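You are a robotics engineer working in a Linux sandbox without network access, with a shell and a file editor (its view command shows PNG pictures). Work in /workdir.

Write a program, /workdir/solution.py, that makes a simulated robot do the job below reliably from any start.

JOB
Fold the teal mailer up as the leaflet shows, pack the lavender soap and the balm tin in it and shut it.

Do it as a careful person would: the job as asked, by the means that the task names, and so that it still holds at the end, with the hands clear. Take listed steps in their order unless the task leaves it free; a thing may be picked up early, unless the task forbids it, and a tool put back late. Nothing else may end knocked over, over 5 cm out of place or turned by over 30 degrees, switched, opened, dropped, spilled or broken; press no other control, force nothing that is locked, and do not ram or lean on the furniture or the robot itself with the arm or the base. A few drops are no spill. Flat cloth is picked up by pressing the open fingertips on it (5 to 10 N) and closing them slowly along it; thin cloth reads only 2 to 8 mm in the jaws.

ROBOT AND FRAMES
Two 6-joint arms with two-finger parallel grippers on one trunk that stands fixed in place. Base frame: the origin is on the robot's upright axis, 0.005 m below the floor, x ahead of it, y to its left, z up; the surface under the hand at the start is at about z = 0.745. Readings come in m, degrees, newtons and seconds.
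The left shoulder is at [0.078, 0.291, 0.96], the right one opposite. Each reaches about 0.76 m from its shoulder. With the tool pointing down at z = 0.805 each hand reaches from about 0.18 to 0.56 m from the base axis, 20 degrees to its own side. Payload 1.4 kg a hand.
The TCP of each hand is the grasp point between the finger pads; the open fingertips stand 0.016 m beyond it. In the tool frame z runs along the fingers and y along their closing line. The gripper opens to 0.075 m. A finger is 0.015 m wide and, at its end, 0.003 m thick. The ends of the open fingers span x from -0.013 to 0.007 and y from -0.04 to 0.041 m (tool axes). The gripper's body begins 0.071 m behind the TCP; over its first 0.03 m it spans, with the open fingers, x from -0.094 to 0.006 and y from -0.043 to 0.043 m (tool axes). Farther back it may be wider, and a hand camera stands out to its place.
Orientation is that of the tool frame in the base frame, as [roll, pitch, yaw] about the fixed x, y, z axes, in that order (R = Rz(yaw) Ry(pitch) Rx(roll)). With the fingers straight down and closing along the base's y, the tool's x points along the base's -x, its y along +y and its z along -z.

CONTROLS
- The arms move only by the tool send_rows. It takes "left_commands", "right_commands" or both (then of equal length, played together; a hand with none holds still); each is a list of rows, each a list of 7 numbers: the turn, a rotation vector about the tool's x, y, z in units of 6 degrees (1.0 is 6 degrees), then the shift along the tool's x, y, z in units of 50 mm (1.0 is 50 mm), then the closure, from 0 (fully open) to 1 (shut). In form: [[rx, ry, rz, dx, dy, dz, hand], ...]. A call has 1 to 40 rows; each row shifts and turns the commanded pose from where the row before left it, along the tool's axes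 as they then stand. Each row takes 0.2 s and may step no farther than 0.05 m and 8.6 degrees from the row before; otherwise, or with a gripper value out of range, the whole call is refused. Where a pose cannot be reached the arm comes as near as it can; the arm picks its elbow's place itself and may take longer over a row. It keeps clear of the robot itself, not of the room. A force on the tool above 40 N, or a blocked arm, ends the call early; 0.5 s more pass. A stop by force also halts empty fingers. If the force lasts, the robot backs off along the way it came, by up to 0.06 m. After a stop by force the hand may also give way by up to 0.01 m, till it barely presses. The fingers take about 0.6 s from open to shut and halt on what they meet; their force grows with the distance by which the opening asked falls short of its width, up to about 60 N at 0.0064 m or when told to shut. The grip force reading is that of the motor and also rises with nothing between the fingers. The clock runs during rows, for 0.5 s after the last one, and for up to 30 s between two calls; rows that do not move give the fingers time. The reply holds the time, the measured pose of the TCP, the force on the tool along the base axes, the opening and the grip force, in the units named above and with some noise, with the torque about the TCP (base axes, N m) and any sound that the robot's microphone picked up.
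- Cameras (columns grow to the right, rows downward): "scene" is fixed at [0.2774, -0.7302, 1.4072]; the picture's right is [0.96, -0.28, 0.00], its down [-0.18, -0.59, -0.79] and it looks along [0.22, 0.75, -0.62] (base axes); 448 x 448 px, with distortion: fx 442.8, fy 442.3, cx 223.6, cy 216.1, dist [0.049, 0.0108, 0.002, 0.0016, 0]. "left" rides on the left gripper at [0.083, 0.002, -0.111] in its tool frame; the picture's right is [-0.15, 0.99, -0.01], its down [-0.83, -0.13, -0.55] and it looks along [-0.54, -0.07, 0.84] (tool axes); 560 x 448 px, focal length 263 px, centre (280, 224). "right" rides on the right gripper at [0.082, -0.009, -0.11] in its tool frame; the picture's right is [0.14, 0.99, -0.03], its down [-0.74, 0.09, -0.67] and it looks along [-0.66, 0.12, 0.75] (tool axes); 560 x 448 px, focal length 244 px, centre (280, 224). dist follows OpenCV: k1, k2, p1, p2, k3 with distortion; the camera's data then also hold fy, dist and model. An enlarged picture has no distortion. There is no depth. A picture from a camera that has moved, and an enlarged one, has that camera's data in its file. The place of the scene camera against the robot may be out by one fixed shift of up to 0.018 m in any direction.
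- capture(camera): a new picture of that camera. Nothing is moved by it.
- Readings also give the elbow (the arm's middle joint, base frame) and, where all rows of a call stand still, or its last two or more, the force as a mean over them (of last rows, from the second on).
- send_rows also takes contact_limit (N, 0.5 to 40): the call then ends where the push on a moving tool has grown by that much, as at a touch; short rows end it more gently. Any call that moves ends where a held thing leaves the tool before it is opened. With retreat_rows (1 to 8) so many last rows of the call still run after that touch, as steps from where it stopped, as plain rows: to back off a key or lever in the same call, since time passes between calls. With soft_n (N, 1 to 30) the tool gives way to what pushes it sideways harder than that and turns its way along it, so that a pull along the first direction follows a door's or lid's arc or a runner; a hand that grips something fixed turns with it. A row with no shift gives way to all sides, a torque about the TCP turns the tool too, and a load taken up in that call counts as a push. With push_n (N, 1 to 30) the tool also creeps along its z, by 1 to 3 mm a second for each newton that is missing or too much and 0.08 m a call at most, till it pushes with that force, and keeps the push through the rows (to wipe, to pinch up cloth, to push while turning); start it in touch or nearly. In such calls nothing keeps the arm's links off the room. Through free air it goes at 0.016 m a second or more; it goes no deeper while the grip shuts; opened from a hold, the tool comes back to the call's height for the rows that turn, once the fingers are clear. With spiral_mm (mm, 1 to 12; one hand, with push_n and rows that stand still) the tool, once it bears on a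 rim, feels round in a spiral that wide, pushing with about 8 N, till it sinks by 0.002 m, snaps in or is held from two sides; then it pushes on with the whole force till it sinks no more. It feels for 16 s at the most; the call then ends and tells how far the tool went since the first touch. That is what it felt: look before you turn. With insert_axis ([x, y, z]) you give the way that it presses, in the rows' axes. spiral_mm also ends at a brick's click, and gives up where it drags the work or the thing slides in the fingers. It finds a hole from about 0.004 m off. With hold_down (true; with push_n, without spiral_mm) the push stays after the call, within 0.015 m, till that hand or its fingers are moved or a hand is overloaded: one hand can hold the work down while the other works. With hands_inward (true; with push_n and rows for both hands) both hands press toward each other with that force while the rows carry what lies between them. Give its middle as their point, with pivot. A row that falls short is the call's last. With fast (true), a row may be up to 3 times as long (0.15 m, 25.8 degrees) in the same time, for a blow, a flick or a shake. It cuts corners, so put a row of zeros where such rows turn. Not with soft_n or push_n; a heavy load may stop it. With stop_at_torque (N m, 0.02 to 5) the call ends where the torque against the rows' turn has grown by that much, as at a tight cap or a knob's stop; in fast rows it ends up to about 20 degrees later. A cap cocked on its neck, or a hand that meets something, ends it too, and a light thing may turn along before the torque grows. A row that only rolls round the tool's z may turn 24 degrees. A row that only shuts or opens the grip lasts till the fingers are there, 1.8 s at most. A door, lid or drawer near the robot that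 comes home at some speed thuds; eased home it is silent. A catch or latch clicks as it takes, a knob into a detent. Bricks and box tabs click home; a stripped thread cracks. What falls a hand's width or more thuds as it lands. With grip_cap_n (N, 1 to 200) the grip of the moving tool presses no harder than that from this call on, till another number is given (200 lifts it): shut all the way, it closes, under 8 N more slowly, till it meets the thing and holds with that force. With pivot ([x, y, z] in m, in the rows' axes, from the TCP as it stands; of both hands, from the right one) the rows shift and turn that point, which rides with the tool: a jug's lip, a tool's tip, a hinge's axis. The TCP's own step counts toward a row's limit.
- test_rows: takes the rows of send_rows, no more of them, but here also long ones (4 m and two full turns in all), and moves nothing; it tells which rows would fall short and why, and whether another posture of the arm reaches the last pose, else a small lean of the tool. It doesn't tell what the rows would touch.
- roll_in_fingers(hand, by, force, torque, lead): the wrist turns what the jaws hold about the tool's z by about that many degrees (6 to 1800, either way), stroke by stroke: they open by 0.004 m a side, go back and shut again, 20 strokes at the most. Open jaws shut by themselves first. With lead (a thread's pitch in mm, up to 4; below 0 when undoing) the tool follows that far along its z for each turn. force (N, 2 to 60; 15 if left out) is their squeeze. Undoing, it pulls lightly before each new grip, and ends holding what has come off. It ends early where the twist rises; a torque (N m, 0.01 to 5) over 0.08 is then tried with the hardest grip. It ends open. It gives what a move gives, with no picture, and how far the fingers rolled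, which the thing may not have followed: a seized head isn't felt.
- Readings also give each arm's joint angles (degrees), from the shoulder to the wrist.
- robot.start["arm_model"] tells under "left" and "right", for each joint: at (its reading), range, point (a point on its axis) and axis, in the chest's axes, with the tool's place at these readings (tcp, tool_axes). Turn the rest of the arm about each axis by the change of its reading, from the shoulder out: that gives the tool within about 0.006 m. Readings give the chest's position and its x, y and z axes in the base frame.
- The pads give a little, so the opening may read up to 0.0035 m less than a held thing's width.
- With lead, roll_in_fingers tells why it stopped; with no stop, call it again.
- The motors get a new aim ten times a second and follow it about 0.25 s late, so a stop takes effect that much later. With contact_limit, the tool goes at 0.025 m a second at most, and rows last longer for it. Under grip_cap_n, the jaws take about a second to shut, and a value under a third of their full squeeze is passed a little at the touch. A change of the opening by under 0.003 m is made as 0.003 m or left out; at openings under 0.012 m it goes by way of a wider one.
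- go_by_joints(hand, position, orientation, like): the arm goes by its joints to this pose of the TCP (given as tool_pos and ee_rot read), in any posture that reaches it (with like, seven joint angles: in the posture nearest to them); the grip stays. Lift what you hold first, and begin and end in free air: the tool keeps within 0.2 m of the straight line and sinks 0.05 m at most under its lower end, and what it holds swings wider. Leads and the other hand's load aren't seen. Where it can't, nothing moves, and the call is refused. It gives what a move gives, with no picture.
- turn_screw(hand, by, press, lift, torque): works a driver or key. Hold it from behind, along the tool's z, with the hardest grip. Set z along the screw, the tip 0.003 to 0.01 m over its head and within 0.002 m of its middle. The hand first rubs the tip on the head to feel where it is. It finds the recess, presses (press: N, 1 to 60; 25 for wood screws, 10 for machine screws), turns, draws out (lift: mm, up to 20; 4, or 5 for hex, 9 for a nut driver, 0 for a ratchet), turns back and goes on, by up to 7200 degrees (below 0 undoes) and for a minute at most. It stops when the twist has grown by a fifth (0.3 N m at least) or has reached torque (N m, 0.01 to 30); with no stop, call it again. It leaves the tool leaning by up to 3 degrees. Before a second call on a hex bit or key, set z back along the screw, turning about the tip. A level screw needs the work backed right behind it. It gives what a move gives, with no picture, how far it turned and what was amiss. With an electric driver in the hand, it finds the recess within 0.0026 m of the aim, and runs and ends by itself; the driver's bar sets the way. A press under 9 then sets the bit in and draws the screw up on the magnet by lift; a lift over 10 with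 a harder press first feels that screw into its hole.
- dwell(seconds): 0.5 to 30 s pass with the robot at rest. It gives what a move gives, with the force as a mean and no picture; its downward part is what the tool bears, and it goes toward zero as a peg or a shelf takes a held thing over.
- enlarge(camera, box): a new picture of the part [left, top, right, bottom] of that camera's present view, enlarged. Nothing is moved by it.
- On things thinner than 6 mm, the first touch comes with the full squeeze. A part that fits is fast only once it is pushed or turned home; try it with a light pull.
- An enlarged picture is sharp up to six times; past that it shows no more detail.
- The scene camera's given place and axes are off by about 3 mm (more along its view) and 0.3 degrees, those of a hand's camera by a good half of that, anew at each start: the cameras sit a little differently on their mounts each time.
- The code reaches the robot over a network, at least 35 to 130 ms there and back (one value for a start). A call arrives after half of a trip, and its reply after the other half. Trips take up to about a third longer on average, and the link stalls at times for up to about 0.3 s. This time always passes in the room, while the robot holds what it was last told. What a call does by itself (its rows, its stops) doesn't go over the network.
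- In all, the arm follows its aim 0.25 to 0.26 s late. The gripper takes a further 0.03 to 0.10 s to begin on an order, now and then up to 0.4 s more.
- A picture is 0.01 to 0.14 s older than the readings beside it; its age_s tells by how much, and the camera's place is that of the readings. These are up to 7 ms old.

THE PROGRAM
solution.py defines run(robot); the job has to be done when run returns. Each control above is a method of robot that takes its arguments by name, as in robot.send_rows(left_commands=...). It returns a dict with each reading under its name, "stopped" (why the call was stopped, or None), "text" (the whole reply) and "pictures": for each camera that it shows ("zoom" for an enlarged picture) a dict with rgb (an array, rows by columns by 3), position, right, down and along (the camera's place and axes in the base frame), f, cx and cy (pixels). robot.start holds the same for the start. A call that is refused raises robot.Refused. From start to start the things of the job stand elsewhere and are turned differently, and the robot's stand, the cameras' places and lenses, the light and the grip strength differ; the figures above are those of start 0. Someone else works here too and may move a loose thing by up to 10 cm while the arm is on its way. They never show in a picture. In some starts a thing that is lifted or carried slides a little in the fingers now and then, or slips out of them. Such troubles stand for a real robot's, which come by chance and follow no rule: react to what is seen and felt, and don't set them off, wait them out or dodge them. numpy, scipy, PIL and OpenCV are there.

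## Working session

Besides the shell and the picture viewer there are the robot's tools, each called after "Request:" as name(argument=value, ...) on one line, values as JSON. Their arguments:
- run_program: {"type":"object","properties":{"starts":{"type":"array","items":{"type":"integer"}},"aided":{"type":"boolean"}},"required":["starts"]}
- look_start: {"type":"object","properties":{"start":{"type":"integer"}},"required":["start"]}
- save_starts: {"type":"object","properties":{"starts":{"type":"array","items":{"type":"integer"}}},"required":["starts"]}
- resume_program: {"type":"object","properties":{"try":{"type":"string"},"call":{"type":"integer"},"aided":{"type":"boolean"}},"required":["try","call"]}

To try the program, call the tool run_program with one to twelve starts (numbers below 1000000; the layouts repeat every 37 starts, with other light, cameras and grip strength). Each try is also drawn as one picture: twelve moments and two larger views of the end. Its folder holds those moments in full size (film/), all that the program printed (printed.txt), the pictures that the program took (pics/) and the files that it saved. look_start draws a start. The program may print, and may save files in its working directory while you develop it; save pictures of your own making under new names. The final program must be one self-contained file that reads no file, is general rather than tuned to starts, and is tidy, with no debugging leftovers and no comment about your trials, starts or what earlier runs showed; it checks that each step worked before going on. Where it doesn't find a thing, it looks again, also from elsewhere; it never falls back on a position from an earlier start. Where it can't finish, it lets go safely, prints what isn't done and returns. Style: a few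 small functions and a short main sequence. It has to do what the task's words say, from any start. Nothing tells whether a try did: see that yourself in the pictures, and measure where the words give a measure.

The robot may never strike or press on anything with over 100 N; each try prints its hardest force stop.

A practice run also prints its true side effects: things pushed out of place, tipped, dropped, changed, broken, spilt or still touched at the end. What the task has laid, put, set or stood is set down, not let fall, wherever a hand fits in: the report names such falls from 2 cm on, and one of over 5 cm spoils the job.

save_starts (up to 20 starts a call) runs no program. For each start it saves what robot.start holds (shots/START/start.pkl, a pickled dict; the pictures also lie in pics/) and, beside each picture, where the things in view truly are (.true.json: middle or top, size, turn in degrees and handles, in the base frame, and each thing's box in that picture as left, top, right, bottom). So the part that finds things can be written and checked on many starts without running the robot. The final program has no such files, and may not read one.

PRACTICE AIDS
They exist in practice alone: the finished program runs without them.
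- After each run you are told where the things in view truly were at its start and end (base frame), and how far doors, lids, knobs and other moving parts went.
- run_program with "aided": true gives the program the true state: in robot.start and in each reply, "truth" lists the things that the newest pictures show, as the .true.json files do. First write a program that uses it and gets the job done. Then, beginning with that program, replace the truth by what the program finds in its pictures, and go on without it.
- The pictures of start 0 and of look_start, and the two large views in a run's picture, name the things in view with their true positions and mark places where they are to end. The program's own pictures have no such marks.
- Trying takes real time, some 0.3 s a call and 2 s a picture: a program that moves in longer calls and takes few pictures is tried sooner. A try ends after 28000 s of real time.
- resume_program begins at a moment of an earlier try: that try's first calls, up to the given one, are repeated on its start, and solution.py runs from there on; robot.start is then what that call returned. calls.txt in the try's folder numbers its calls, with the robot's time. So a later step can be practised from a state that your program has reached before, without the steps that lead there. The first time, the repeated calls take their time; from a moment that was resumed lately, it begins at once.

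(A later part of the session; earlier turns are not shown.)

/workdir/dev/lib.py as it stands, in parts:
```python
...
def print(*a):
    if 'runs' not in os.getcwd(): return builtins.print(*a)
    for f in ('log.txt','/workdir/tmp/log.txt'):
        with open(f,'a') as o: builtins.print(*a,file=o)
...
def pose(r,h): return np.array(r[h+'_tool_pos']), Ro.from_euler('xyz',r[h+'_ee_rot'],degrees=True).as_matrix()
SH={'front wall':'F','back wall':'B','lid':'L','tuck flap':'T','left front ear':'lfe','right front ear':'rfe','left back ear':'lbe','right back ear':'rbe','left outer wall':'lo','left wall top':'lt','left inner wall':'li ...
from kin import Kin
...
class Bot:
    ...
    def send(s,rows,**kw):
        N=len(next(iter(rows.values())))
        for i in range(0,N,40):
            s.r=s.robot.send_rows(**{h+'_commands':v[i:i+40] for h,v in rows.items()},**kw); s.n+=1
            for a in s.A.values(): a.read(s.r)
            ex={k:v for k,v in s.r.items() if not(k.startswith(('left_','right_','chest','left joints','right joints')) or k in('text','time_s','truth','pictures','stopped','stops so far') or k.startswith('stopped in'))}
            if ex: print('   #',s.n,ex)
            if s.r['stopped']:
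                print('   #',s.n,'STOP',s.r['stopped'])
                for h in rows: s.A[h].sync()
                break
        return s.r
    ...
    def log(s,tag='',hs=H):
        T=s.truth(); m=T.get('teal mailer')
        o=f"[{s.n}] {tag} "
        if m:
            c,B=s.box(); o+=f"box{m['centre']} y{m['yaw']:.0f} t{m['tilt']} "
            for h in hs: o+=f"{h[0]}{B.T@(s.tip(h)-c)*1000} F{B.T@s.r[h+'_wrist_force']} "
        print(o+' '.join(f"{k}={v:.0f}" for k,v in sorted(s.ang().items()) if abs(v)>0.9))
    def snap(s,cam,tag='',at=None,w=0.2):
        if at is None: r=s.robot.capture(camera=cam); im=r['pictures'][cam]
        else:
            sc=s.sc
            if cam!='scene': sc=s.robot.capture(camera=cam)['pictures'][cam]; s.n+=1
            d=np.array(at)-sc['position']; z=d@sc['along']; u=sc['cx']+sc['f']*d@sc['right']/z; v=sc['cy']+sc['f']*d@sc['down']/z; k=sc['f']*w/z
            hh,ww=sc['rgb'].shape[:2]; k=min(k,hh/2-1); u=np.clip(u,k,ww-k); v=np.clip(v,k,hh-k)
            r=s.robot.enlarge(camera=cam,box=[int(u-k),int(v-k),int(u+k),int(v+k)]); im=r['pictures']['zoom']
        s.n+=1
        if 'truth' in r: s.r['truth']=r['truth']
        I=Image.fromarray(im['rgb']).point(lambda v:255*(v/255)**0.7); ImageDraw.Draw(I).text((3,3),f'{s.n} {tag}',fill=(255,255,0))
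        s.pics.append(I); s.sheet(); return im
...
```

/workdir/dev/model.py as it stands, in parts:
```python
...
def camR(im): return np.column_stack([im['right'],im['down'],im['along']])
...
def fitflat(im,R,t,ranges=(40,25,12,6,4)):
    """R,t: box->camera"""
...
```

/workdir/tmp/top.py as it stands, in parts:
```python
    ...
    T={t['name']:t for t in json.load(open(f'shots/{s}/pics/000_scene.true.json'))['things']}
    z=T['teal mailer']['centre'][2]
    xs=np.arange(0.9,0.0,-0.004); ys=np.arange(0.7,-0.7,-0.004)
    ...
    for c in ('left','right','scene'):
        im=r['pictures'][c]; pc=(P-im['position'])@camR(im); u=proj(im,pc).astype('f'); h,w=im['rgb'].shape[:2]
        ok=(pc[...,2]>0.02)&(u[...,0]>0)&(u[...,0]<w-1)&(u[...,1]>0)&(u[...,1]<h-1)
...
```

View /workdir/tmp/a.png

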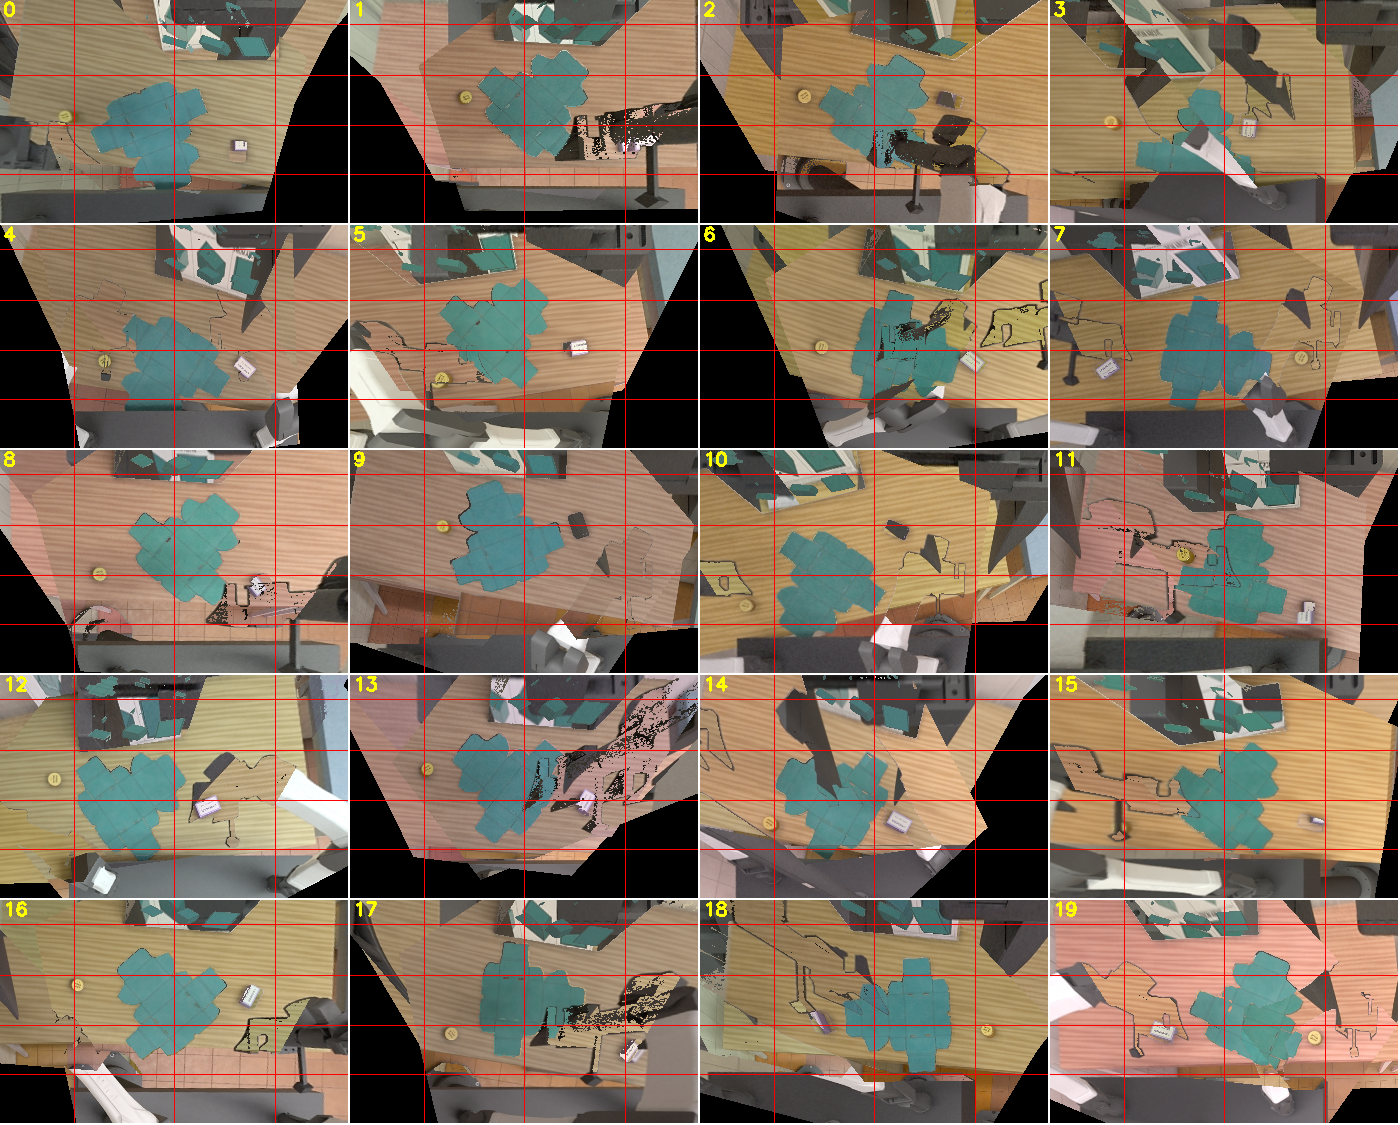

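```bash
cd /workdir
mkdir -p src && cat > src/a_head.py <<'E'
"""Folds a roll-end mailer, packs a soap and a tin in it and shuts it."""
from collections import namedtuple

import cv2
import numpy as np
from scipy.ndimage import map_coordinates
from scipy.spatial.transform import Rotation

X, Y, Z = np.eye(3)
ZERO = np.zeros(3)
MM = 0.001
SIDE = {"left": 1, "right": -1}
OTHER = {"left": "right", "right": "left"}


class Failure(Exception):
    """A step that could not be done."""


def unit(v):
    return np.asarray(v, float) / np.linalg.norm(v)


def rot(axis, degrees):
    x, y, z = unit(axis)
    k = np.array([[0, -z, y], [z, 0, -x], [-y, x, 0]])
    a = np.radians(degrees)
    return np.eye(3) + np.sin(a) * k + (1 - np.cos(a)) * k @ k


def rotvec(matrix):
    return Rotation.from_matrix(matrix).as_rotvec()


def matrix(vector):
    return Rotation.from_rotvec(vector).as_matrix()


def tool(along, camera):
    """The tool's axes with the fingers pointing along one vector and the camera toward the other."""
    z = unit(along)
    x = unit(camera - z * (camera @ z))
    return np.column_stack([x, np.cross(z, x), z])
E
cat > src/b_arm.py <<'E'


# ---------------------------------------------------------------- arms

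# A waypoint: fingertips' place, tool axes, jaw opening (mm), and the load to exert there.
Way = namedtuple("Way", "tip axes gap force torque", defaults=(None, None, ZERO, ZERO))


class Arm:
    """One arm: its kinematics, the errors of its readings, and rows that allow for its soft joints."""

    JOINTS = [0, 1, 3, 4, 5, 6]
    TIP = np.array([0, 0, 0.016])
    DEAD_BAND = np.radians([0.55, 1.45, 0.95, 0.9, 0.85, 0.75])
    STIFFNESS = np.array([80, 80, 80, 10, 10, 10.0])
    USUAL_ERRORS = np.r_[np.zeros(6), -0.15, 0.04, 0.04, 0.3, 0.1, 0.3, 0.1, 0.3]

    def __init__(self, name, start):
        model, chest = start["arm_model"][name], np.array([0, 0, 0.96])
        self.name = name
        self.zero = np.radians(model["at"])[self.JOINTS]
        self.limits = np.radians(model["range"])[self.JOINTS] + [0.03, -0.03]
        self.limits[2, 0] = np.radians(21)
        self.points = np.array(model["point"])[self.JOINTS] + chest
        self.axes = [unit(model["axis"][j]) for j in self.JOINTS]
        self.tcp = np.array(model["tcp"]) + chest
        self.tool = matrix(rotvec(np.array(model["tool_axes"]).T))
        self.errors, self.mount = self.USUAL_ERRORS, np.zeros(6)
        self.gap = 75
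        self.read(start)
        self.restart()

    def read(self, reply):
        self.pose = (np.array(reply[self.name + "_tool_pos"]),
                     Rotation.from_euler("xyz", reply[self.name + "_ee_rot"], degrees=True).as_matrix())
        self.q = self.inverse(*self.pose, np.radians(reply[self.name + "_joint angles"])[self.JOINTS])
        self.opening = reply[self.name + "_finger_gap"] / MM

    def restart(self):
        """Takes the measured pose as the commanded one, as the robot does after a stop."""
        self.command, self.goal = self.pose, self.q.copy()
        self.heading, self.trim, self.load = np.zeros((3, 6))

    def forward(self, q):
        """The TCP, the tool's axes, and each joint's point and axis."""
        turn, shift, points, axes = np.eye(3), np.zeros(3), [], []
        for axis, point, angle in zip(self.axes, self.points, np.degrees(q - self.zero)):
            points.append(turn @ point + shift)
            axes.append(turn @ axis)
            turn = turn @ rot(axis, angle)
            shift = points[-1] - turn @ point
        return turn @ self.tcp + shift, turn @ self.tool, np.array(points), np.array(axes)

    def jacobian(self, q):
        tcp, frame, points, axes = self.forward(q)
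        return np.vstack([np.cross(axes, tcp + frame @ self.TIP - points).T, axes.T])

    def inverse(self, tcp, frame, q):
        q = np.array(q, float)
        for _ in range(40):
            now, turned, points, axes = self.forward(q)
            miss = np.r_[tcp - now, rotvec(frame @ turned.T)]
            if np.abs(miss).max() < 1e-6:
                break
            jac = np.vstack([np.cross(axes, now - points).T, axes.T])
            step = np.linalg.solve(jac.T @ jac + 1e-7 * np.eye(6), jac.T @ miss)
            q += step * min(1, 0.4 / np.abs(step).max())
        return q

    def error_terms(self, q, heading):
        """How offsets, backlash and sag under gravity turn the joints away from their readings."""
        tcp, frame, p, axes = self.forward(q)
        centres = np.array([(p[1] + p[2]) / 2, (p[2] + p[3]) / 2, p[4], p[5], tcp + frame @ [-0.04, 0, -0.09]])
        weights = 9.8 * np.array([1.5, 1, 0.45, 0.4, 0.7])
        load = np.array([np.cross(weights[max(j - 1, 0):] @ (centres[max(j - 1, 0):] - p[j]), -Z) @ axes[j]
                         for j in range(6)])
        return np.radians(np.hstack([np.eye(6), np.diag(heading)[:, :1], np.diag(load)[:, 1:5],
                                     np.diag(np.tanh(load / 0.05))[:, 3:]]))

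    def corrected(self, q, heading):
        tcp, frame = self.forward(q + self.error_terms(q, heading) @ self.errors)[:2]
        return Way(tcp + frame @ self.TIP, frame)

    @property
    def now(self):
        return self.corrected(self.q, self.heading)

    @property
    def aim(self):
        return self.corrected(self.goal, np.zeros(6))

    def solve(self, tip, frame, near=None):
        """The joint readings at which the fingertips are truly at this pose."""
        if near is None:
            out = tip - 0.25 * frame[:, 2] - self.points[0]
            near = np.r_[np.arctan2(out[1], out[0]), np.radians([35, 95, 45, 90, 0])]
            twist = self.forward(near)[1].T @ frame
            near[5] = np.arctan2(twist[1, 0] - twist[0, 1], twist[0, 0] + twist[1, 1]) * self.axes[5] @ self.tool[:, 2]
        q = true = self.inverse(tip - frame @ self.TIP, frame, near)
        for _ in range(2):
            q = true - self.error_terms(q, np.zeros(6)) @ self.errors
        return q

    def margin(self, tip, frame):
        """Degrees left to the nearest joint limit at this pose; below zero it is out of reach."""
        q = self.solve(tip, frame)
        if np.linalg.norm(self.corrected(q, np.zeros(6)).tip - tip) > 3 * MM:
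            return -90
        return np.degrees(min((q - self.limits[:, 0]).min(), (self.limits[:, 1] - q).min()))

    def row(self, q):
        """The row that brings the joints to q against their friction and the load."""
        heading = np.clip(self.heading + (q - self.goal) / np.radians(0.1), -1, 1)
        self.trim = self.trim * np.clip(1 - np.abs(heading - self.heading), 0, 1) * np.exp(-np.abs(q - self.goal) / 0.2)
        self.heading, self.goal = heading, q
        lead = self.DEAD_BAND * heading + self.trim + self.jacobian(q).T @ self.load / self.STIFFNESS
        tcp, frame = self.forward(np.clip(q + lead, *self.limits.T))[:2]
        place, axes = self.command
        turn, shift = rotvec(axes.T @ frame), axes.T @ (tcp - place)
        part = 1 / max(1, np.linalg.norm(turn) / np.radians(8.5), np.linalg.norm(shift) / 0.049)
        self.command = (place + axes @ shift * part, axes @ matrix(turn * part))
        return [float(v) for v in (*np.degrees(turn * part) / 6, *shift * part / 0.05, 1 - self.gap / 75)]

    def nudge(self):
        """A row that takes up what the joints have stopped short of their goal."""
        miss = self.goal - self.q
        miss[0] -= np.radians(self.errors[6]) * self.heading[0]
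        off = np.abs(miss) > np.radians(0.1)
        self.trim = np.where(off, np.where(np.sign(miss) == self.heading, self.trim + 0.8 * miss, 0), self.trim)
        self.heading = np.where(off, np.sign(miss), self.heading)
        return self.row(self.goal)


class Rig:
    """Both arms, moved through waypoints."""

    def __init__(self, robot):
        self.robot = robot
        self.arms = {hand: Arm(hand, robot.start) for hand in SIDE}

    def __getitem__(self, hand):
        return self.arms[hand]

    def send(self, rows, **options):
        """Plays the rows; tells whether they ran to their end."""
        for first in range(0, len(next(iter(rows.values()))), 40):
            reply = self.robot.send_rows(**{hand + "_commands": r[first:first + 40] for hand, r in rows.items()},
                                         **options)
            for arm in self.arms.values():
                arm.read(reply)
            if reply["stopped"]:
                for hand in rows:
                    self[hand].restart()
                return False
        return True

    def move_both(self, paths, step=25, turn=6, **options):
        """Moves the hands in straight lines and in step, by at most so many mm and degrees a row."""
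        rows = {hand: [] for hand in paths}
        for ways in zip(*paths.values()):
            legs, count = [], 1
            for hand, way in zip(paths, ways):
                arm, start = self[hand], self[hand].aim
                shift = ZERO if way.tip is None else way.tip - start.tip
                twist = ZERO if way.axes is None else rotvec(start.axes.T @ way.axes)
                arm.gap = arm.gap if way.gap is None else way.gap
                legs.append((arm, start, shift, twist, arm.load, np.r_[way.force, way.torque]))
                count = max(count, np.linalg.norm(shift) / MM / step, np.degrees(np.linalg.norm(twist)) / turn)
            for arm, start, shift, twist, before, after in legs:
                for t in np.linspace(0, 1, int(np.ceil(count - 0.05)) + 1)[1:]:
                    arm.load = before + t * (after - before)
                    q = arm.solve(start.tip + t * shift, start.axes @ matrix(t * twist), arm.goal)
                    rows[arm.name].append(arm.row(q))
        return self.send(rows, **options)

    def move(self, hand, *ways, **options):
        return self.move_both({hand: ways}, **options)

    def swing_both(self, paths):
        """Moves the hands through free air by their joints."""
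        rows = {hand: [] for hand in paths}
        for ways in zip(*paths.values()):
            legs = [(self[hand], self[hand].goal, self[hand].solve(way.tip, way.axes), way.gap)
                    for hand, way in zip(paths, ways)]
            count = 1
            for arm, start, end, _ in legs:
                poses = [arm.forward(start + t * (end - start)) for t in np.linspace(0, 1, 5)]
                for a, b in zip(poses, poses[1:]):
                    count = max(count, 4 * np.linalg.norm(b[0] - a[0]) / 0.035,
                                4 * np.degrees(np.linalg.norm(rotvec(a[1].T @ b[1]))) / 7.5)
            for arm, start, end, gap in legs:
                arm.gap, arm.load = arm.gap if gap is None else gap, np.zeros(6)
                rows[arm.name] += [arm.row(start + t * (end - start)) for t in np.linspace(0, 1, int(count) + 2)[1:]]
        return self.send(rows)

    def swing(self, hand, *ways):
        return self.swing_both({hand: ways})

    def shift(self, hand, by, gap=None, **options):
        return self.move(hand, Way(self[hand].aim.tip + by, gap=gap), **options)

    def settle(self, *hands, within=1.2):
        for _ in range(3):
            late = [h for h in hands if np.linalg.norm(self[h].now.tip - self[h].aim.tip) > within * MM]
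            if late:
                self.send({hand: [self[hand].nudge()] for hand in late})

    def jaws(self, hand, gap, **options):
        """Opens or shuts the jaws where they are; gives the opening that they reach."""
        self[hand].gap = gap
        self.send({hand: [[0, 0, 0, 0, 0, 0, 1 - gap / 75]]}, **options)
        return self[hand].opening
E
cat > src/c_mailer.py <<'E'


# ---------------------------------------------------------------- the mailer's shape

def cut_out():
    """The blank's panels: parent, a point on the crease, the crease's axis, and the outline (mm).

    x runs to the mailer's right and y toward its lid. A side panel's name ends in the sign of its x.
    """
    def whole(half):
        return half + [(-x, y) for x, y in half[::-1]]

    panels = {
        "base": (None, None, None, whole([(88.3, -56.5), (88.3, 56.5)])),
        "front": ("base", -56.5 * Y, -X, whole([(4, -111.3), (9, -115), (11, -121.5), (85, -121.5), (85, -56.5)])),
        "back": ("base", 56.5 * Y, X, whole([(85, 56.5), (85, 121.4)])),
        "lid": ("back", 121.4 * Y, X, whole([(77, 121.4), (77, 231.1)])),
        "tuck": ("lid", 231.1 * Y, X,
                 whole([(72.3, 231.1), (72.3, 270), (70.5, 278), (66.5, 284.5), (60, 288.7), (52, 290.3)])),
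    }
    ear = [(85, 60), (134, 60), (137.5, 64), (137.5, 103.5), (113, 117.3), (85, 119.3)]
    for s in (1, -1):
        for name, parent, crease, outline in (
                ("front ear", "front", 85, [(x, -y) for x, y in ear[::-1]]),
                ("back ear", "back", 85, ear),
                ("outer", "base", 88.3, [(88.3, -57.8), (153.3, -57.8), (153.3, 57.8), (88.3, 57.8)]),
                ("top", ("outer", s), 153.3, [(153.3, -53.5), (160, -53.5), (160, 53.5), (153.3, 53.5)]),
                ("inner", ("top", s), 160, [(160, -53.3), (223.5, -50.5), (223.5, 50.5), (160, 53.3)]),
                ("wing", "lid", 77, [(77, 124.5), (95, 130), (104, 135.6), (116, 147.3), (132.7, 171),
                                     (132.7, 205.3), (77, 224.5)])):
            panels[name, s] = (parent, s * crease * X, -s * Y, [(s * x, y) for x, y in outline][::s])
    return panels


PANELS = cut_out()


class Mailer:
    """Where the mailer is, and how far each crease is folded (degrees)."""

    def __init__(self, centre, yaw, folds=(), tilt=np.eye(3)):
        self.centre, self.yaw, self.folds, self.tilt = np.array(centre, float), yaw, dict(folds), tilt

    def folded(self, folds):
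        return Mailer(self.centre, self.yaw, {**self.folds, **folds}, self.tilt)

    def tipped(self, point, axis, angle):
        """The mailer turned about a line that is given in its own axes."""
        tilt = self.tilt @ rot(axis, angle)
        return Mailer(self.at(*point) - rot(Z, self.yaw) @ tilt @ point * MM, self.yaw, self.folds, tilt)

    def frame(self, panel="base"):
        parent, crease, axis, _ = PANELS[panel]
        if parent is None:
            return rot(Z, self.yaw) @ self.tilt, self.centre
        axes, origin = self.frame(parent)
        turned = axes @ rot(axis, self.folds.get(panel, 0))
        return turned, origin + (axes - turned) @ crease * MM

    def axes(self, panel="base"):
        return self.frame(panel)[0]

    def at(self, x, y, z=0, panel="base"):
        """Where a point of the flat blank (mm) is when it rides with that panel."""
        axes, origin = self.frame(panel)
        return origin + axes @ np.array([x, y, z]) * MM
E
cat > dev/build.py <<'E'
import glob
src=''.join(open(f).read() for f in sorted(glob.glob('/workdir/src/*.py')))
open('/workdir/dev/sol.py','w').write(src)
E
python3 dev/build.py && cat > tmp/t1.py <<'E'
import sys; sys.path.insert(0,'/workdir/dev')
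from sol import *
import pickle
np.set_printoptions(precision=1,suppress=True,linewidth=200)
for s in (0,3,9,16):
    r=pickle.load(open(f'/workdir/shots/{s}/start.pkl','rb')); print(r['chest position'],r['chest axes'][0])
a=Arm('right',r)
for az in (110,180,-90,-30):
  for lean in (-55,0,55):
    R=tool(rot(X,lean)@-Z,rot(Z,az)@X); p=np.array([.37,-.05,.78]); print(az,lean,np.degrees(a.solve(p,R)),a.margin(p,R).__round__(1))
E
python3 tmp/t1.py
```

```text
[0.0, 0.0001, 0.96] [1.0, -0.0003, 0.0]
[0.0001, 0.0001, 0.96] [1.0, -0.0002, 0.0]
[-0.0001, -0.0001, 0.9601] [1.0, 0.0, 0.0]
[-0.0, 0.0, 0.9599] [1.0, -0.0003, 0.0]
110 -55 [ 48.6  90.6  10.1 126.2 122.9 120.7] -90
110 0 [ 32.7  35.5 100.7  42.8  90.  102.7] 13.6
110 55 [ 13.4  44.  122.1  -5.4  37.   80.2] 33.3
180 -55 [ 48.4  96.    5.4 125.5 123.   62.9] -90
180 0 [35.2 44.6 84.6 49.9 90.  35.2] 36.4
180 55 [ 15.9  40.9 116.7   0.   37.9  26.5] 34.1
-90 -55 [ 53.9 100.9   3.3 124.8 119.  -22.7] -90
-90 0 [ 43.5  43.3  86.8  48.9  90.  -46.5] 37.4
-90 55 [ 22.1  29.4 127.7  -6.4  40.5 -54.7] 36.8
-30 -55 [ 56.6  93.9  13.3 122.8 116.9 -92.2] -90
-30 0 [  45.    35.2  101.2   42.6   90.1 -105. ] 11.3
-30 55 [  22.1   29.   139.7  -17.8   40.5 -126.6] -10.3
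```

```bash
cd /workdir && cat > dev/geo.py <<'E'
# offline geometry: gripper point clouds, clearance, simple renderer
import sys; sys.path.insert(0,'/workdir/dev')
from sol import *
import pickle
from scipy.spatial import ConvexHull, cKDTree
np.set_printoptions(precision=1,suppress=True,linewidth=200)
def boxv(x,y,z): return np.array([(a,b,c) for a in x for b in y for c in z],float)
def cyl(c,ax,r,h,n=12):
    F=tool(np.array(ax,float),np.array([.3,.5,.8])); t=np.arange(n)*2*np.pi/n
    return np.array([np.array(c)+F@[r*np.cos(a),r*np.sin(a),k*h/2] for a in t for k in(-1,1)])
def parts(gap):
    g=gap/2; P={}
    for s in(1,-1):
        P['f%d'%s]=np.array([(x,s*(g+k*t),z) for x,z,t in((6,16,3),(-7,16,3),(6,-12,6),(-35,-12,6)) for k in(0,1)],float)
        P['F%d'%s]=np.array([(x,s*(g+k*t),z) for x,z,t in((6,-12,6),(-35,-12,6),(6,-60,18),(-62,-38,14),(-80,-60,18)) for k in(0,1)],float)
    P['plate']=boxv((-96,6),(-45,45),(-60,-85)); P['motor']=cyl((-44,0,-130),Z,30,90); P['cam']=boxv((77,103),(-16,16),(-109,-135)); P['brk']=boxv((0,80),(-8,8),(-128,-136))
    P['wrist']=cyl((-44,0,-190),X,32,80)
    return P
def solids(way,gap): return {k:way.tip+(v*MM-Arm.TIP)@way.axes.T for k,v in parts(gap).items()}
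def inpoly(poly,p): return np.array([cv2.pointPolygonTest(np.array(poly,'f'),(float(x),float(y)),False)>=0 for x,y in p])
_PP={}
def panelpts(k):
    if k not in _PP:
        a=np.array(PANELS[k][3],float); g=np.mgrid[a[:,0].min():a[:,0].max():4,a[:,1].min():a[:,1].max():4].reshape(2,-1).T
        e=np.vstack([np.linspace(p,q,int(np.linalg.norm(q-p)/3)+2) for p,q in zip(a,np.roll(a,-1,0))]); g=np.vstack([g[inpoly(a,g)],e]); _PP[k]=np.c_[g,0*g[:,0]]*MM
    return _PP[k]
def sd(v,P): E=ConvexHull(v).equations; return (P@E[:,:3].T+E[:,3]).max(1)
def nm(k): return k if isinstance(k,str) else k[0]+'+-'[k[1]<0]
def clear(way,gap,m,z0,lim=6):
    S=solids(way,gap); out=[]
    for k,v in S.items():
        d=(v[:,2].min()-z0)/MM
        if d<lim: out.append(f'{k}:table {d:.0f}')
        if m:
            for p in PANELS:
                R,t=m.frame(p); d=sd(v,panelpts(p)@R.T+t).min()/MM-1.5
                if d<lim: out.append(f'{k}:{nm(p)} {d:.0f}')
    return out
def dense(v):
    h=ConvexHull(v); w=np.random.default_rng(0).dirichlet([.4]*3,30); return np.vstack([v]+[w@v[t] for t in h.simplices])
def between(w1,g1,w2,g2):
    A=solids(w1,g1);B=solids(w2,g2)
    return min((round(sd(a,dense(b)).min()/MM),k,j) for k,a in A.items() for j,b in B.items())
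def render(m,hands,at,az=200,el=30,w=0.25,n=336,z0=None):
    d=-rot(Z,az)@rot(Y,-el)@X; r=unit(np.cross(d,Z)); C=np.column_stack([r,np.cross(d,r),d]); T=[]
    pr=lambda P:((np.array(P)-at)@C)*[n/2/w,n/2/w,1]+[n/2,n/2,0]
    if m:
        for k,v in PANELS.items():
            nr=m.axes(k)[:,2]; T.append(([m.at(x,y,0,k) for x,y in v[3]],nr,(90,200,200) if nr@d<0 else (40,150,110),1))
    for (way,gap),col in zip(hands,((200,130,110),(130,130,220))):
        for v in solids(way,gap).values():
            h=ConvexHull(v); T+=[(v[t],e[:3],col,0) for t,e in zip(h.simplices,h.equations) if e[:3]@d<0]
    I=np.full((n,n,3),235,np.uint8); D=np.full((n,n),9.); yy,xx=np.mgrid[:n,:n]
    for P,nr,col,edge in T:
        u=pr(P); M=np.zeros((n,n),np.uint8); q=(u[:,:2]*16).astype(np.int32); cv2.fillPoly(M,[q],1,shift=4)
        if edge: cv2.polylines(M,[q],True,2,shift=4)
        k=M>0; a=np.linalg.lstsq(np.c_[u[:,:2],np.ones(len(u))],u[:,2],rcond=None)[0]; z=np.clip(a[0]*xx[k]+a[1]*yy[k]+a[2],u[:,2].min(),u[:,2].max())-(M[k]==2)*.001
        ok=z<D[k]; i,j=yy[k][ok],xx[k][ok]; D[i,j]=z[ok]; I[i,j]=np.where((M[i,j]==2)[:,None],20,np.array(col)*(0.55+0.45*abs(nr@unit(d-Z+.4*r))))
    return I
def sheet(ims,path='/workdir/tmp/a.png',cols=4):
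    ims=list(ims)+[0*ims[0]]*(-len(ims)%cols if len(ims)>cols else 0)
    cv2.imwrite(path,np.vstack([np.hstack(ims[i:i+cols]) for i in range(0,len(ims),cols)])[...,::-1])
def arms(s=0):
    r=pickle.load(open(f'/workdir/shots/{s}/start.pkl','rb')); return {h:Arm(h,r) for h in SIDE}
E
cat > tmp/t1.py <<'E'
import sys; sys.path.insert(0,'/workdir/dev')
from geo import *
A=arms(); z0=.745
for cy in(-.05,-.1):
 for yaw in (0,10,20,30):
  m=Mailer((.37,cy,z0+.0015),yaw)
  for lean in (10,20,30):
    o=[]
    for a in (30,90,135,150):
        f=m.folded({'front':a}); w=Way(f.at(-40,-56.5-35,0,'front'),f.axes('front')@rot(Z,-lean)@tool(Y,-X))
        o.append(round(A['right'].margin(*w[:2])))
    print(cy,yaw,lean,o,[c for c in clear(w,3,f,z0) if 'front' not in c])
E
python3 tmp/t1.py
```

```text
-0.05 0 10 [28, 57, 2, -39] []
-0.05 0 20 [23, 47, 13, -14] []
-0.05 0 30 [11, 38, 23, -2] ['plate:base 6']
-0.05 10 10 [26, 58, 13, -12] []
-0.05 10 20 [26, 47, 26, 2] []
-0.05 10 30 [25, 36, 35, 17] ['plate:base 6']
-0.05 20 10 [26, 57, 25, 4] []
-0.05 20 20 [24, 48, 39, 20] []
-0.05 20 30 [24, 36, 34, 23] ['plate:base 5']
-0.05 30 10 [25, 57, 39, 22] []
-0.05 30 20 [25, 50, 38, 25] []
-0.05 30 30 [22, 38, 35, 22] ['plate:base 6']
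-0.1 0 10 [26, 50, 14, -9] []
-0.1 0 20 [26, 39, 25, 2] []
-0.1 0 30 [16, 30, 36, 13] ['plate:base 6']
-0.1 10 10 [26, 51, 25, 4] []
-0.1 10 20 [24, 40, 38, 17] []
-0.1 10 30 [24, 29, 34, 25] ['plate:base 6']
-0.1 20 10 [29, 54, 37, 18] []
-0.1 20 20 [25, 42, 38, 27] []
-0.1 20 30 [22, 30, 34, 22] ['plate:base 6']
-0.1 30 10 [14, 56, 41, 28] []
-0.1 30 20 [27, 44, 38, 24] []
-0.1 30 30 [22, 33, 37, 22] ['plate:base 6']
```

```bash
cd /workdir && cat > dev/dbg.py <<'E'
import sys,os,builtins,pickle; sys.path.insert(0,'/workdir/dev')
import sol
from geo import *
def print(*a):
    if 'runs' not in os.getcwd(): return builtins.print(*a)
    for f in ('log.txt','/workdir/tmp/log.txt'):
        with open(f,'a') as o: builtins.print(*a,file=o)
NAMES={'front wall':'front','back wall':'back','lid':'lid','tuck flap':'tuck'}
for w,s in(('left',-1),('right',1)):
    for a,b in(('front ear','front ear'),('back ear','back ear'),('outer wall','outer'),('wall top','top'),('inner wall','inner'),('lid wing','wing')): NAMES[w+' '+a]=(b,s)
def short(k): return k[0].upper() if isinstance(k,str) else ''.join(w[0] for w in k[0].split())+'+-'[k[1]<0]
class Spy:
    """wraps robot: counts calls, keeps truth"""
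    def __init__(s,robot,state=None):
        open('/workdir/tmp/log.txt','w').close(); s.robot=robot; s.start=robot.start; s.Refused=robot.Refused; s.pics=[]; s.n=0; s.T={}; s.mem={}; s.r=robot.start
        if state:
            arms,s.sc,s.n,s.T,s.mem=pickle.load(open('/workdir/runs/'+state+'.pkl','rb')); s.rig=Rig.__new__(Rig); s.rig.__dict__.update(arms); s.rig.robot=s
        else: s.sc=robot.start['pictures']['scene']; s.rig=Rig(s)
        s.take(robot.start)
    def take(s,r):
        for t in r.get('truth') or []: s.T[t['name']]=t
    def __getattr__(s,name):
        def call(**kw):
            r=getattr(s.robot,name)(**kw); s.n+=1; s.take(r)
            if 'left_tool_pos' in r: s.r=r
            ex={k:v for k,v in r.items() if not(k.startswith(('left_','right_','chest','left joints','right joints','stopped in')) or k in('text','time_s','truth','pictures','stops so far')) and v}
            if ex: print('   #',s.n,str(ex)[:260])
            return r
        return call
    def mark(s,name):
        pickle.dump(({k:v for k,v in s.rig.__dict__.items() if k!='robot'},s.sc,s.n,s.T,s.mem),open(name+'.pkl','wb')); print('MARK',os.path.basename(os.getcwd())+'/'+name,'call',s.n)
    def box(s):
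        m=s.T['teal mailer']; b=Mailer(m['centre'],m['yaw'],{NAMES[k[12:]]:t['now'] for k,t in s.T.items() if 'now' in t})
        P=[(b.at(*PANELS[NAMES[t['name'][12:]]][1]+([0,np.mean([min(p[1] for p in PANELS[NAMES[t['name'][12:]]][3]),max(p[1] for p in PANELS[NAMES[t['name'][12:]]][3])]),0] if not isinstance(NAMES[t['name'][12:]],str) else 0),NAMES[t['name'][12:]]),t['pivot']) for t in s.r.get('truth') or [] if 'now' in t and 'ear' not in t['name'] and 'wing' not in t['name']]
        if len(P)>2 and m['tilt']<2:
            a,c=(np.array([b.centre]+[p[i] for p in P]) for i in(0,1)); a0,c0=a-a.mean(0),c-c.mean(0)
            d=np.clip(np.degrees(np.cross(a0,c0)[:,2].sum()/(a0[:,:2]**2).sum()),-.5,.5); b.yaw+=d
        return b
    def log(s,tag='',hs=()):
        o=f"[{s.n}] {tag} "
        if 'teal mailer' not in s.T: return print(o)
        m=s.T['teal mailer']; b=s.box(); o+=f"box{(b.centre*1000).round().astype(int)} y{b.yaw:.0f} t{m['tilt']} "
        for h in ([hs] if isinstance(hs,str) else hs):
            a=s.rig[h]; o+=f"{h[0]}{(b.axes().T@(a.now.tip-b.centre)*1000).round().astype(int)} e{(b.axes().T@(a.now.tip-a.aim.tip)*1000).round().astype(int)} g{a.opening:.1f} "
        print(o+' '.join(f"{short(k)}{v:.0f}" for k in PANELS for v in [b.folds.get(k,0)] if abs(v)>1.4))
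    def add(s,I,tag):
        I=cv2.resize(I,(int(I.shape[1]*336/I.shape[0]),336),interpolation=cv2.INTER_AREA); c=(I.shape[1]-336)//2; I=np.ascontiguousarray(I[:,c:c+336]); cv2.putText(I,f'{s.n} {tag}',(3,14),0,0.5,(255,0,0),1)
        s.pics.append(I); k=(len(s.pics)-1)//12
        for d in('','/workdir/tmp/'): sheet(s.pics[12*k:],f'{d}sheet{k}.png')
    def snap(s,tag='',w=0.17,at=None,cam='scene'):
        if cam!='scene': im=s.capture(camera=cam)['pictures'][cam]
        else:
            sc=s.sc; d=(s.box().centre+0.05*Z if at is None else at)-sc['position']; z=d@sc['along']; u=sc['cx']+sc['f']*d@sc['right']/z; v=sc['cy']+sc['f']*d@sc['down']/z; k=sc['f']*w/z
            hh,ww=sc['rgb'].shape[:2]; k=min(k,hh/2-1); u=np.clip(u,k,ww-k); v=np.clip(v,k,hh-k)
            im=s.enlarge(camera='scene',box=[int(u-k),int(v-k),int(u+k),int(v+k)])['pictures']['zoom']
        s.add((255*(im['rgb']/255)**.7).astype(np.uint8),tag)
    def draw(s,tag='',az=200,el=30,w=0.17):
        b=s.box(); s.add(render(b,[(s.rig[h].now,s.rig[h].opening) for h in SIDE],b.centre+0.06*Z,az,el,w),tag)
def calibrate_dev(d,m):
    import model
    rig=d.rig; obs=[]
    for h in SIDE:
        for w in view_poses(rig[h],m):
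            rig.swing(h,w); im=d.capture(camera=h)['pictures'][h]; C=model.camR(im); f=model.fitflat(im,C.T@m.axes(),C.T@(m.centre-im['position']))
            if f and f[3]>80 and f[4]<1: obs.append((h,rig[h].q.copy(),rig[h].heading.copy(),im,f))
            else: print('bad view',h,f and f[3:5])
        rig.swing(h,park(h,m))
    MU=np.r_[Arm.USUAL_ERRORS,np.zeros(6)]; SD=np.r_[1,1,1,2,2,2,0.08,0.04,0.04,0.2,0.2,0.3,0.2,0.3,[0.2]*3,[2]*3]; n=20; rows=[];ys=[]; c=m.centre;B=m.axes()
    for h,q,side,im,f in obs:
        a=rig[h]; R,t,info=f[:3]; C=model.camR(im); Ct=B@R.T; pt=c-Ct@t; dR=Ct@C.T
        p,Rt=a.forward(q)[:2]; tip=p+Rt@a.TIP; lever=tip-im['position']; e=np.r_[pt+dR@lever-tip,rotvec(dR)]
        M=np.zeros((6,2*n+4)); k=list(SIDE).index(h)*n; g=np.radians(1)
        M[:,k:k+n]=np.hstack([a.jacobian(q)@a.error_terms(q,side),np.vstack([np.cross(Rt.T,lever).T,Rt])*g,np.vstack([Rt,0*Rt])*1e-3])
        M[:3,-4:-1]=-np.eye(3)*1e-3; M[:,-1]=-np.r_[np.cross(Z,tip-c),Z]*g
        G=np.block([[Ct@np.cross(np.eye(3),C.T@lever).T,Ct],[Ct,np.zeros((3,3))]])
        S=G@np.linalg.inv(info)@G.T+np.diag([0.0006**2]*3+[np.radians(.13)**2]*3); L=np.linalg.inv(np.linalg.cholesky(S)); rows.append(L@M); ys.append(L@e)
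    rows=np.array(rows); ys=np.array(ys); mu=np.r_[MU,MU,0,0,0,0]; sd=np.r_[SD,SD,.5,.5,.5,.3]; w=np.ones(len(ys))
    for it in range(5):
        M=(rows*w[:,None,None]).reshape(-1,len(mu)); y=(ys*w[:,None]).ravel()
        x=mu+np.linalg.solve(M.T@M+np.diag(sd**-2.),M.T@(y-M@mu)); r=np.linalg.norm(ys-rows@x,axis=1); w=1/np.sqrt(1+(r/5)**2)
    for i,h in enumerate(SIDE): rig[h].errors=x[i*n:i*n+14]; rig[h].mount=x[i*n+14:i*n+20]; print(h,np.round(x[i*n:i*n+n],2).tolist())
    print('box',x[-4:],'res',r)
def park(h,m): s=SIDE[h]; return Way(np.array([.3,s*.3,m.centre[2]+.2]),tool(-Z,-X+s*Y),75)
def view_poses(arm,m):
    s=SIDE[arm.name]; out=[]
    for y,x,hgt,az,side,fwd in((.22,.37,.14,180,45,0),(.12,.42,.12,170,25,15),(.15,.33,.15,120,0,0),(.2,.42,.16,70,25,0),(.05,.3,.14,150,0,15),(.03,.36,.13,90,0,0),(-.02,.4,.13,200,20,20),(.06,.33,.13,190,-25,15)):
        R=rot(X,-s*side)@rot(Y,-fwd)@tool(-Z,rot(Z,s*az)@X); w=Way(np.array([x,s*y,m.centre[2]+hgt]),R,75)
        if arm.margin(w.tip,R)>3: out.append(w)
        else: print('unreachable view',y,x)
    return out
E
cat > solution.py <<'E'
import sys; sys.path.insert(0,'/workdir/dev')
from dbg import *
def run(robot):
    d=Spy(robot); rig=d.rig; m=d.box(); d.log('start')
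    rig.swing_both({h:[park(h,m)] for h in SIDE})
    goal=Mailer((.37,-.07,m.centre[2]),15); h='right'; turn=(goal.yaw-m.yaw+180)%360-180
    R0=tool(-Z,rot(Z,-135-turn/2)@X); R1=rot(Z,turn)@R0
    rig.swing(h,Way(m.at(0,0,60),R0,75)); rig.move(h,Way(m.at(0,0,0),R0),Way(None,force=-12*Z),step=10); d.log('down',h)
    rig.move(h,Way(goal.at(0,0,0),R1,force=-12*Z),step=15,turn=5); d.log('dragged',h); d.snap('',.35)
    rig.move(h,Way(goal.at(0,0,0),R1),Way(goal.at(0,0,100))); d.log('up',h); rig.swing(h,park(h,m))
    calibrate_dev(d,d.box()); d.log('cal'); d.mark('a')
E
```

```text
(no output)
```

Request:
run_program(starts=[0], aided=true)

```text
start 0: the program ran to its end; ended at 65 s after 41 calls; force stops 1, the hardest at 51 N; side effects: none; picture: runs/018_start0/film.png
truly, at the start (base frame, m): teal mailer middle [0.424, 0.087, 0.747], turned 111.0 degrees; lavender soap middle [0.304, -0.266, 0.756], turned 176.0 degrees; teal mailer inside top [0.421, 0.086, 0.748], turned 111.0 degrees; balm tin middle [0.436, 0.391, 0.754], turned -72.0 degrees; teal mailer right back ear middle [0.304, 0.159, 0.747], turned to 0.0 degrees (shut 90.0, open 0.0); teal mailer right lid wing middle [0.224, 0.119, 0.747], turned to 0.0 degrees (shut 90.0, open 0.0); teal mailer right outer wall middle [0.382, 0.201, 0.747], turned to -0.0 degrees (shut 90.0, open 0.0); teal mailer right wall top middle [0.369, 0.234, 0.747], turned to 0.0 degrees (shut 90.0, open 0.0); teal mailer back wall middle [0.341, 0.056, 0.747], turned to -0.0 degrees (shut 90.0, open 0.0); teal mailer left lid wing middle [0.295, -0.07, 0.747], turned to 0.0 degrees (shut 90.0, open 0.0); teal mailer right inner wall middle [0.357, 0.267, 0.747], turned to 0.0 degrees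 (shut 90.0, open 0.0); teal mailer lid middle [0.259, 0.025, 0.747], turned to -0.0 degrees (shut 90.0, open 0.0); teal mailer tuck flap middle [0.181, -0.005, 0.747], turned to -0.0 degrees (shut 90.0, open 0.0); teal mailer left back ear middle [0.381, -0.047, 0.747], turned to 0.0 degrees (shut 90.0, open 0.0); teal mailer right front ear middle [0.468, 0.221, 0.747], turned to -0.0 degrees (shut 90.0, open 0.0); teal mailer front wall middle [0.507, 0.119, 0.747], turned to 0.0 degrees (shut 90.0, open 0.0)
truly, at the end (base frame, m): teal mailer middle [0.422, 0.004, 0.747], turned 98.0 degrees; lavender soap middle [0.304, -0.266, 0.756], turned 176.0 degrees; teal mailer inside top [0.418, 0.004, 0.748], turned 98.0 degrees; balm tin middle [0.436, 0.391, 0.754], turned -72.0 degrees; teal mailer right inner wall middle [0.396, 0.195, 0.747], turned to 0.0 degrees (shut 90.0, open 0.0); teal mailer left inner wall middle [0.447, -0.186, 0.747], turned to 0.0 degrees (shut 90.0, open 0.0); teal mailer right wall top middle [0.401, 0.16, 0.747], turned to 0.0 degrees (shut 90.0, open 0.0); teal mailer left back ear middle [0.35, -0.116, 0.747], turned to 0.0 degrees (shut 90.0, open 0.0); teal mailer left wall top middle [0.443, -0.151, 0.747], turned to 0.0 degrees (shut 90.0, open 0.0); teal mailer left lid wing middle [0.26, -0.119, 0.747], turned to 0.0 degrees (shut 90.0, open 0.0); teal mailer right back ear middle [0.32, 0.102, 0.747], turned to 0.0 degrees (shut 90.0, open 0.0); teal mailer right outer wall middle [0.406, 0.124, 0.747], turned to -0.0 degrees (shut 90.0, open 0.0); teal mailer left outer wall middle [0.438, -0.115, 0.747], turned to 0.0 degrees (shut 90.0, open 0.0); teal mailer right lid wing middle [0.233, 0.081, 0.747], turned to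 0.0 degrees (shut 90.0, open 0.0); teal mailer right front ear middle [0.494, 0.125, 0.747], turned to 0.0 degrees (shut 90.0, open 0.0); teal mailer left front ear middle [0.523, -0.093, 0.747], turned to 0.0 degrees (shut 90.0, open 0.0)
truly, parts that move: teal mailer right back ear turns from 90 (shut) to 0 (open) degrees: 0 at the start, 0 to 0 on the way, 0 at the end; teal mailer right lid wing turns from 90 (shut) to 0 (open) degrees: 0 at the start, 0 to 0 on the way, 0 at the end; teal mailer right outer wall turns from 90 (shut) to 0 (open) degrees: -0 at the start, -0 to -0 on the way, -0 at the end; teal mailer right wall top turns from 90 (shut) to 0 (open) degrees: 0 at the start, 0 to 0 on the way, 0 at the end; teal mailer back wall turns from 90 (shut) to 0 (open) degrees: -0 at the start, -0 to -0 on the way, -0 at the end; teal mailer left lid wing turns from 90 (shut) to 0 (open) degrees: 0 at the start, 0 to 0 on the way, 0 at the end; teal mailer right inner wall turns from 90 (shut) to 0 (open) degrees: 0 at the start, 0 to 0 on the way, 0 at the end; teal mailer lid turns from 90 (shut) to 0 (open) degrees: -0 at the start, -0 to -0 on the way, -0 at the end
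```

```bash
cd /workdir && cat tmp/log.txt
```

```text
[0] start box[424  87 747] y111 t0 
[3] down box[424  88 747] y111 t0 r[-39  59   1] e[-25  34   3] g74.5 
   # 4 {'stopped': 'stopped in row 5 (right hand): the force on the tool passed its limit at 51 N (the readings are from after the stop); the commanded pose is now the measured one'}
[4] dragged box[424  86 747] y111 t0 r[-37  65  -5] e[0 0 0] g74.8 
[6] up box[422   4 747] y98 t0 r[-62  51  92] e[  4 -11  -8] g75.1 
left [-0.63, -0.82, 0.34, -1.09, -1.95, -1.34, -0.1, 0.06, 0.06, 0.39, 0.08, 0.1, 0.01, 0.78, -0.15, -0.13, -0.03, 2.28, 1.98, -3.08]
right [-1.44, 0.21, -0.64, 1.49, -1.7, 4.27, -0.03, 0.03, 0.05, 0.65, -0.02, 0.18, -0.12, 0.81, 0.06, 0.16, 0.08, 0.85, -1.59, 0.61]
box [-0.3 -0.3 -0.1 -0.6] res [3.1 2.7 3.1 1.7 3.5 3.1 2.9 2.  5.6 4.3 3.2 3.1 6.  3.4 4.3 2.2]
[41] cal box[422   4 747] y98 t0 
MARK 018_start0/a call 41
```

```bash
cd /workdir && python3 - <<'E'
s=open('src/b_arm.py').read()
s=s.replace("""                    q = arm.solve(start.tip + t * shift, start.axes @ matrix(t * twist), arm.goal)
""","""                    q = arm.solve(start.tip + t * shift, start.axes @ matrix(t * twist), arm.goal)
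                    if arm.leeway(q) < -4:
                        raise Failure(f"the {arm.name} hand cannot reach {start.tip + t * shift}")
""")
s=s.replace("""        return np.degrees(min((q - self.limits[:, 0]).min(), (self.limits[:, 1] - q).min()))
""","""        return self.leeway(q)

    def leeway(self, q):
        return np.degrees(min((q - self.limits[:, 0]).min(), (self.limits[:, 1] - q).min()))
""")
open('src/b_arm.py','w').write(s)
E
cat > src/e_ops.py <<'E'


# ---------------------------------------------------------------- steps

def wrap(degrees):
    return (degrees + 180) % 360 - 180


def plan_slide(rig, box, goal, spots):
    """The hand and the waypoints that take the blank as far toward the goal as one stroke can."""
    turn = wrap(goal.yaw - box.yaw)
    for part in (1, 0.7, 0.45, 0.25):
        stages = [Mailer(box.centre + t * (goal.centre - box.centre), box.yaw + t * turn) for t in np.linspace(0, part, 7)]
        for spot in spots:
            if min(m.at(*spot)[0] for m in stages) < min(0.34, box.centre[0] - MM):
                continue
            plans = [(hand, [Way(m.at(*spot), rot(Z, m.yaw - stages[3].yaw + s * roll) @ tool(-Z, X)) for m in stages])
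                     for hand, s in SIDE.items() for roll in (110, 140, 170)]
            margins = [min(rig[hand].margin(w.tip, w.axes) for w in ways[::3]) for hand, ways in plans]
            if max(margins) > 15:
                return plans[int(np.argmax(margins))]
    raise Failure("the blank lies out of reach")


def slide(rig, box, goal, spots):
    hand, ways = plan_slide(rig, box, goal, spots)
    first, last = ways[0], ways[-1]
    rig.swing(hand, Way(first.tip + 100 * MM * Z, first.axes, 75))
    rig.move(hand, Way(first.tip + 15 * MM * Z))
    rig.move(hand, first, first._replace(force=-12 * Z), step=5)
    rig.move(hand, *[w._replace(force=-12 * Z) for w in ways], last, step=15, turn=5)
    rig.shift(hand, 120 * MM * Z)
    return hand
E
python3 dev/build.py
cat > solution.py <<'E'
import sys; sys.path.insert(0,'/workdir/dev')
from dbg import *
def run(robot):
    d=Spy(robot); rig=d.rig; m=d.box(); d.log('start')
    rig.swing_both({h:[park(h,m)] for h in SIDE})
    goal=Mailer((.37,-.07,m.centre[2]),15)
    for i in range(3):
        h=slide(rig,d.box(),goal,[(0,0),(80,0),(-80,0),(0,70),(0,-70)]); d.log('dragged',h); rig.swing(h,park(h,m))
        b=d.box()
        if np.linalg.norm(b.centre-goal.centre)<.01 and abs(b.yaw-goal.yaw)<3: break
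    calibrate_dev(d,d.box()); d.log('cal'); d.snap('',.35); d.draw('',w=.35); d.mark('a')
E
```

```text
(no output)
```

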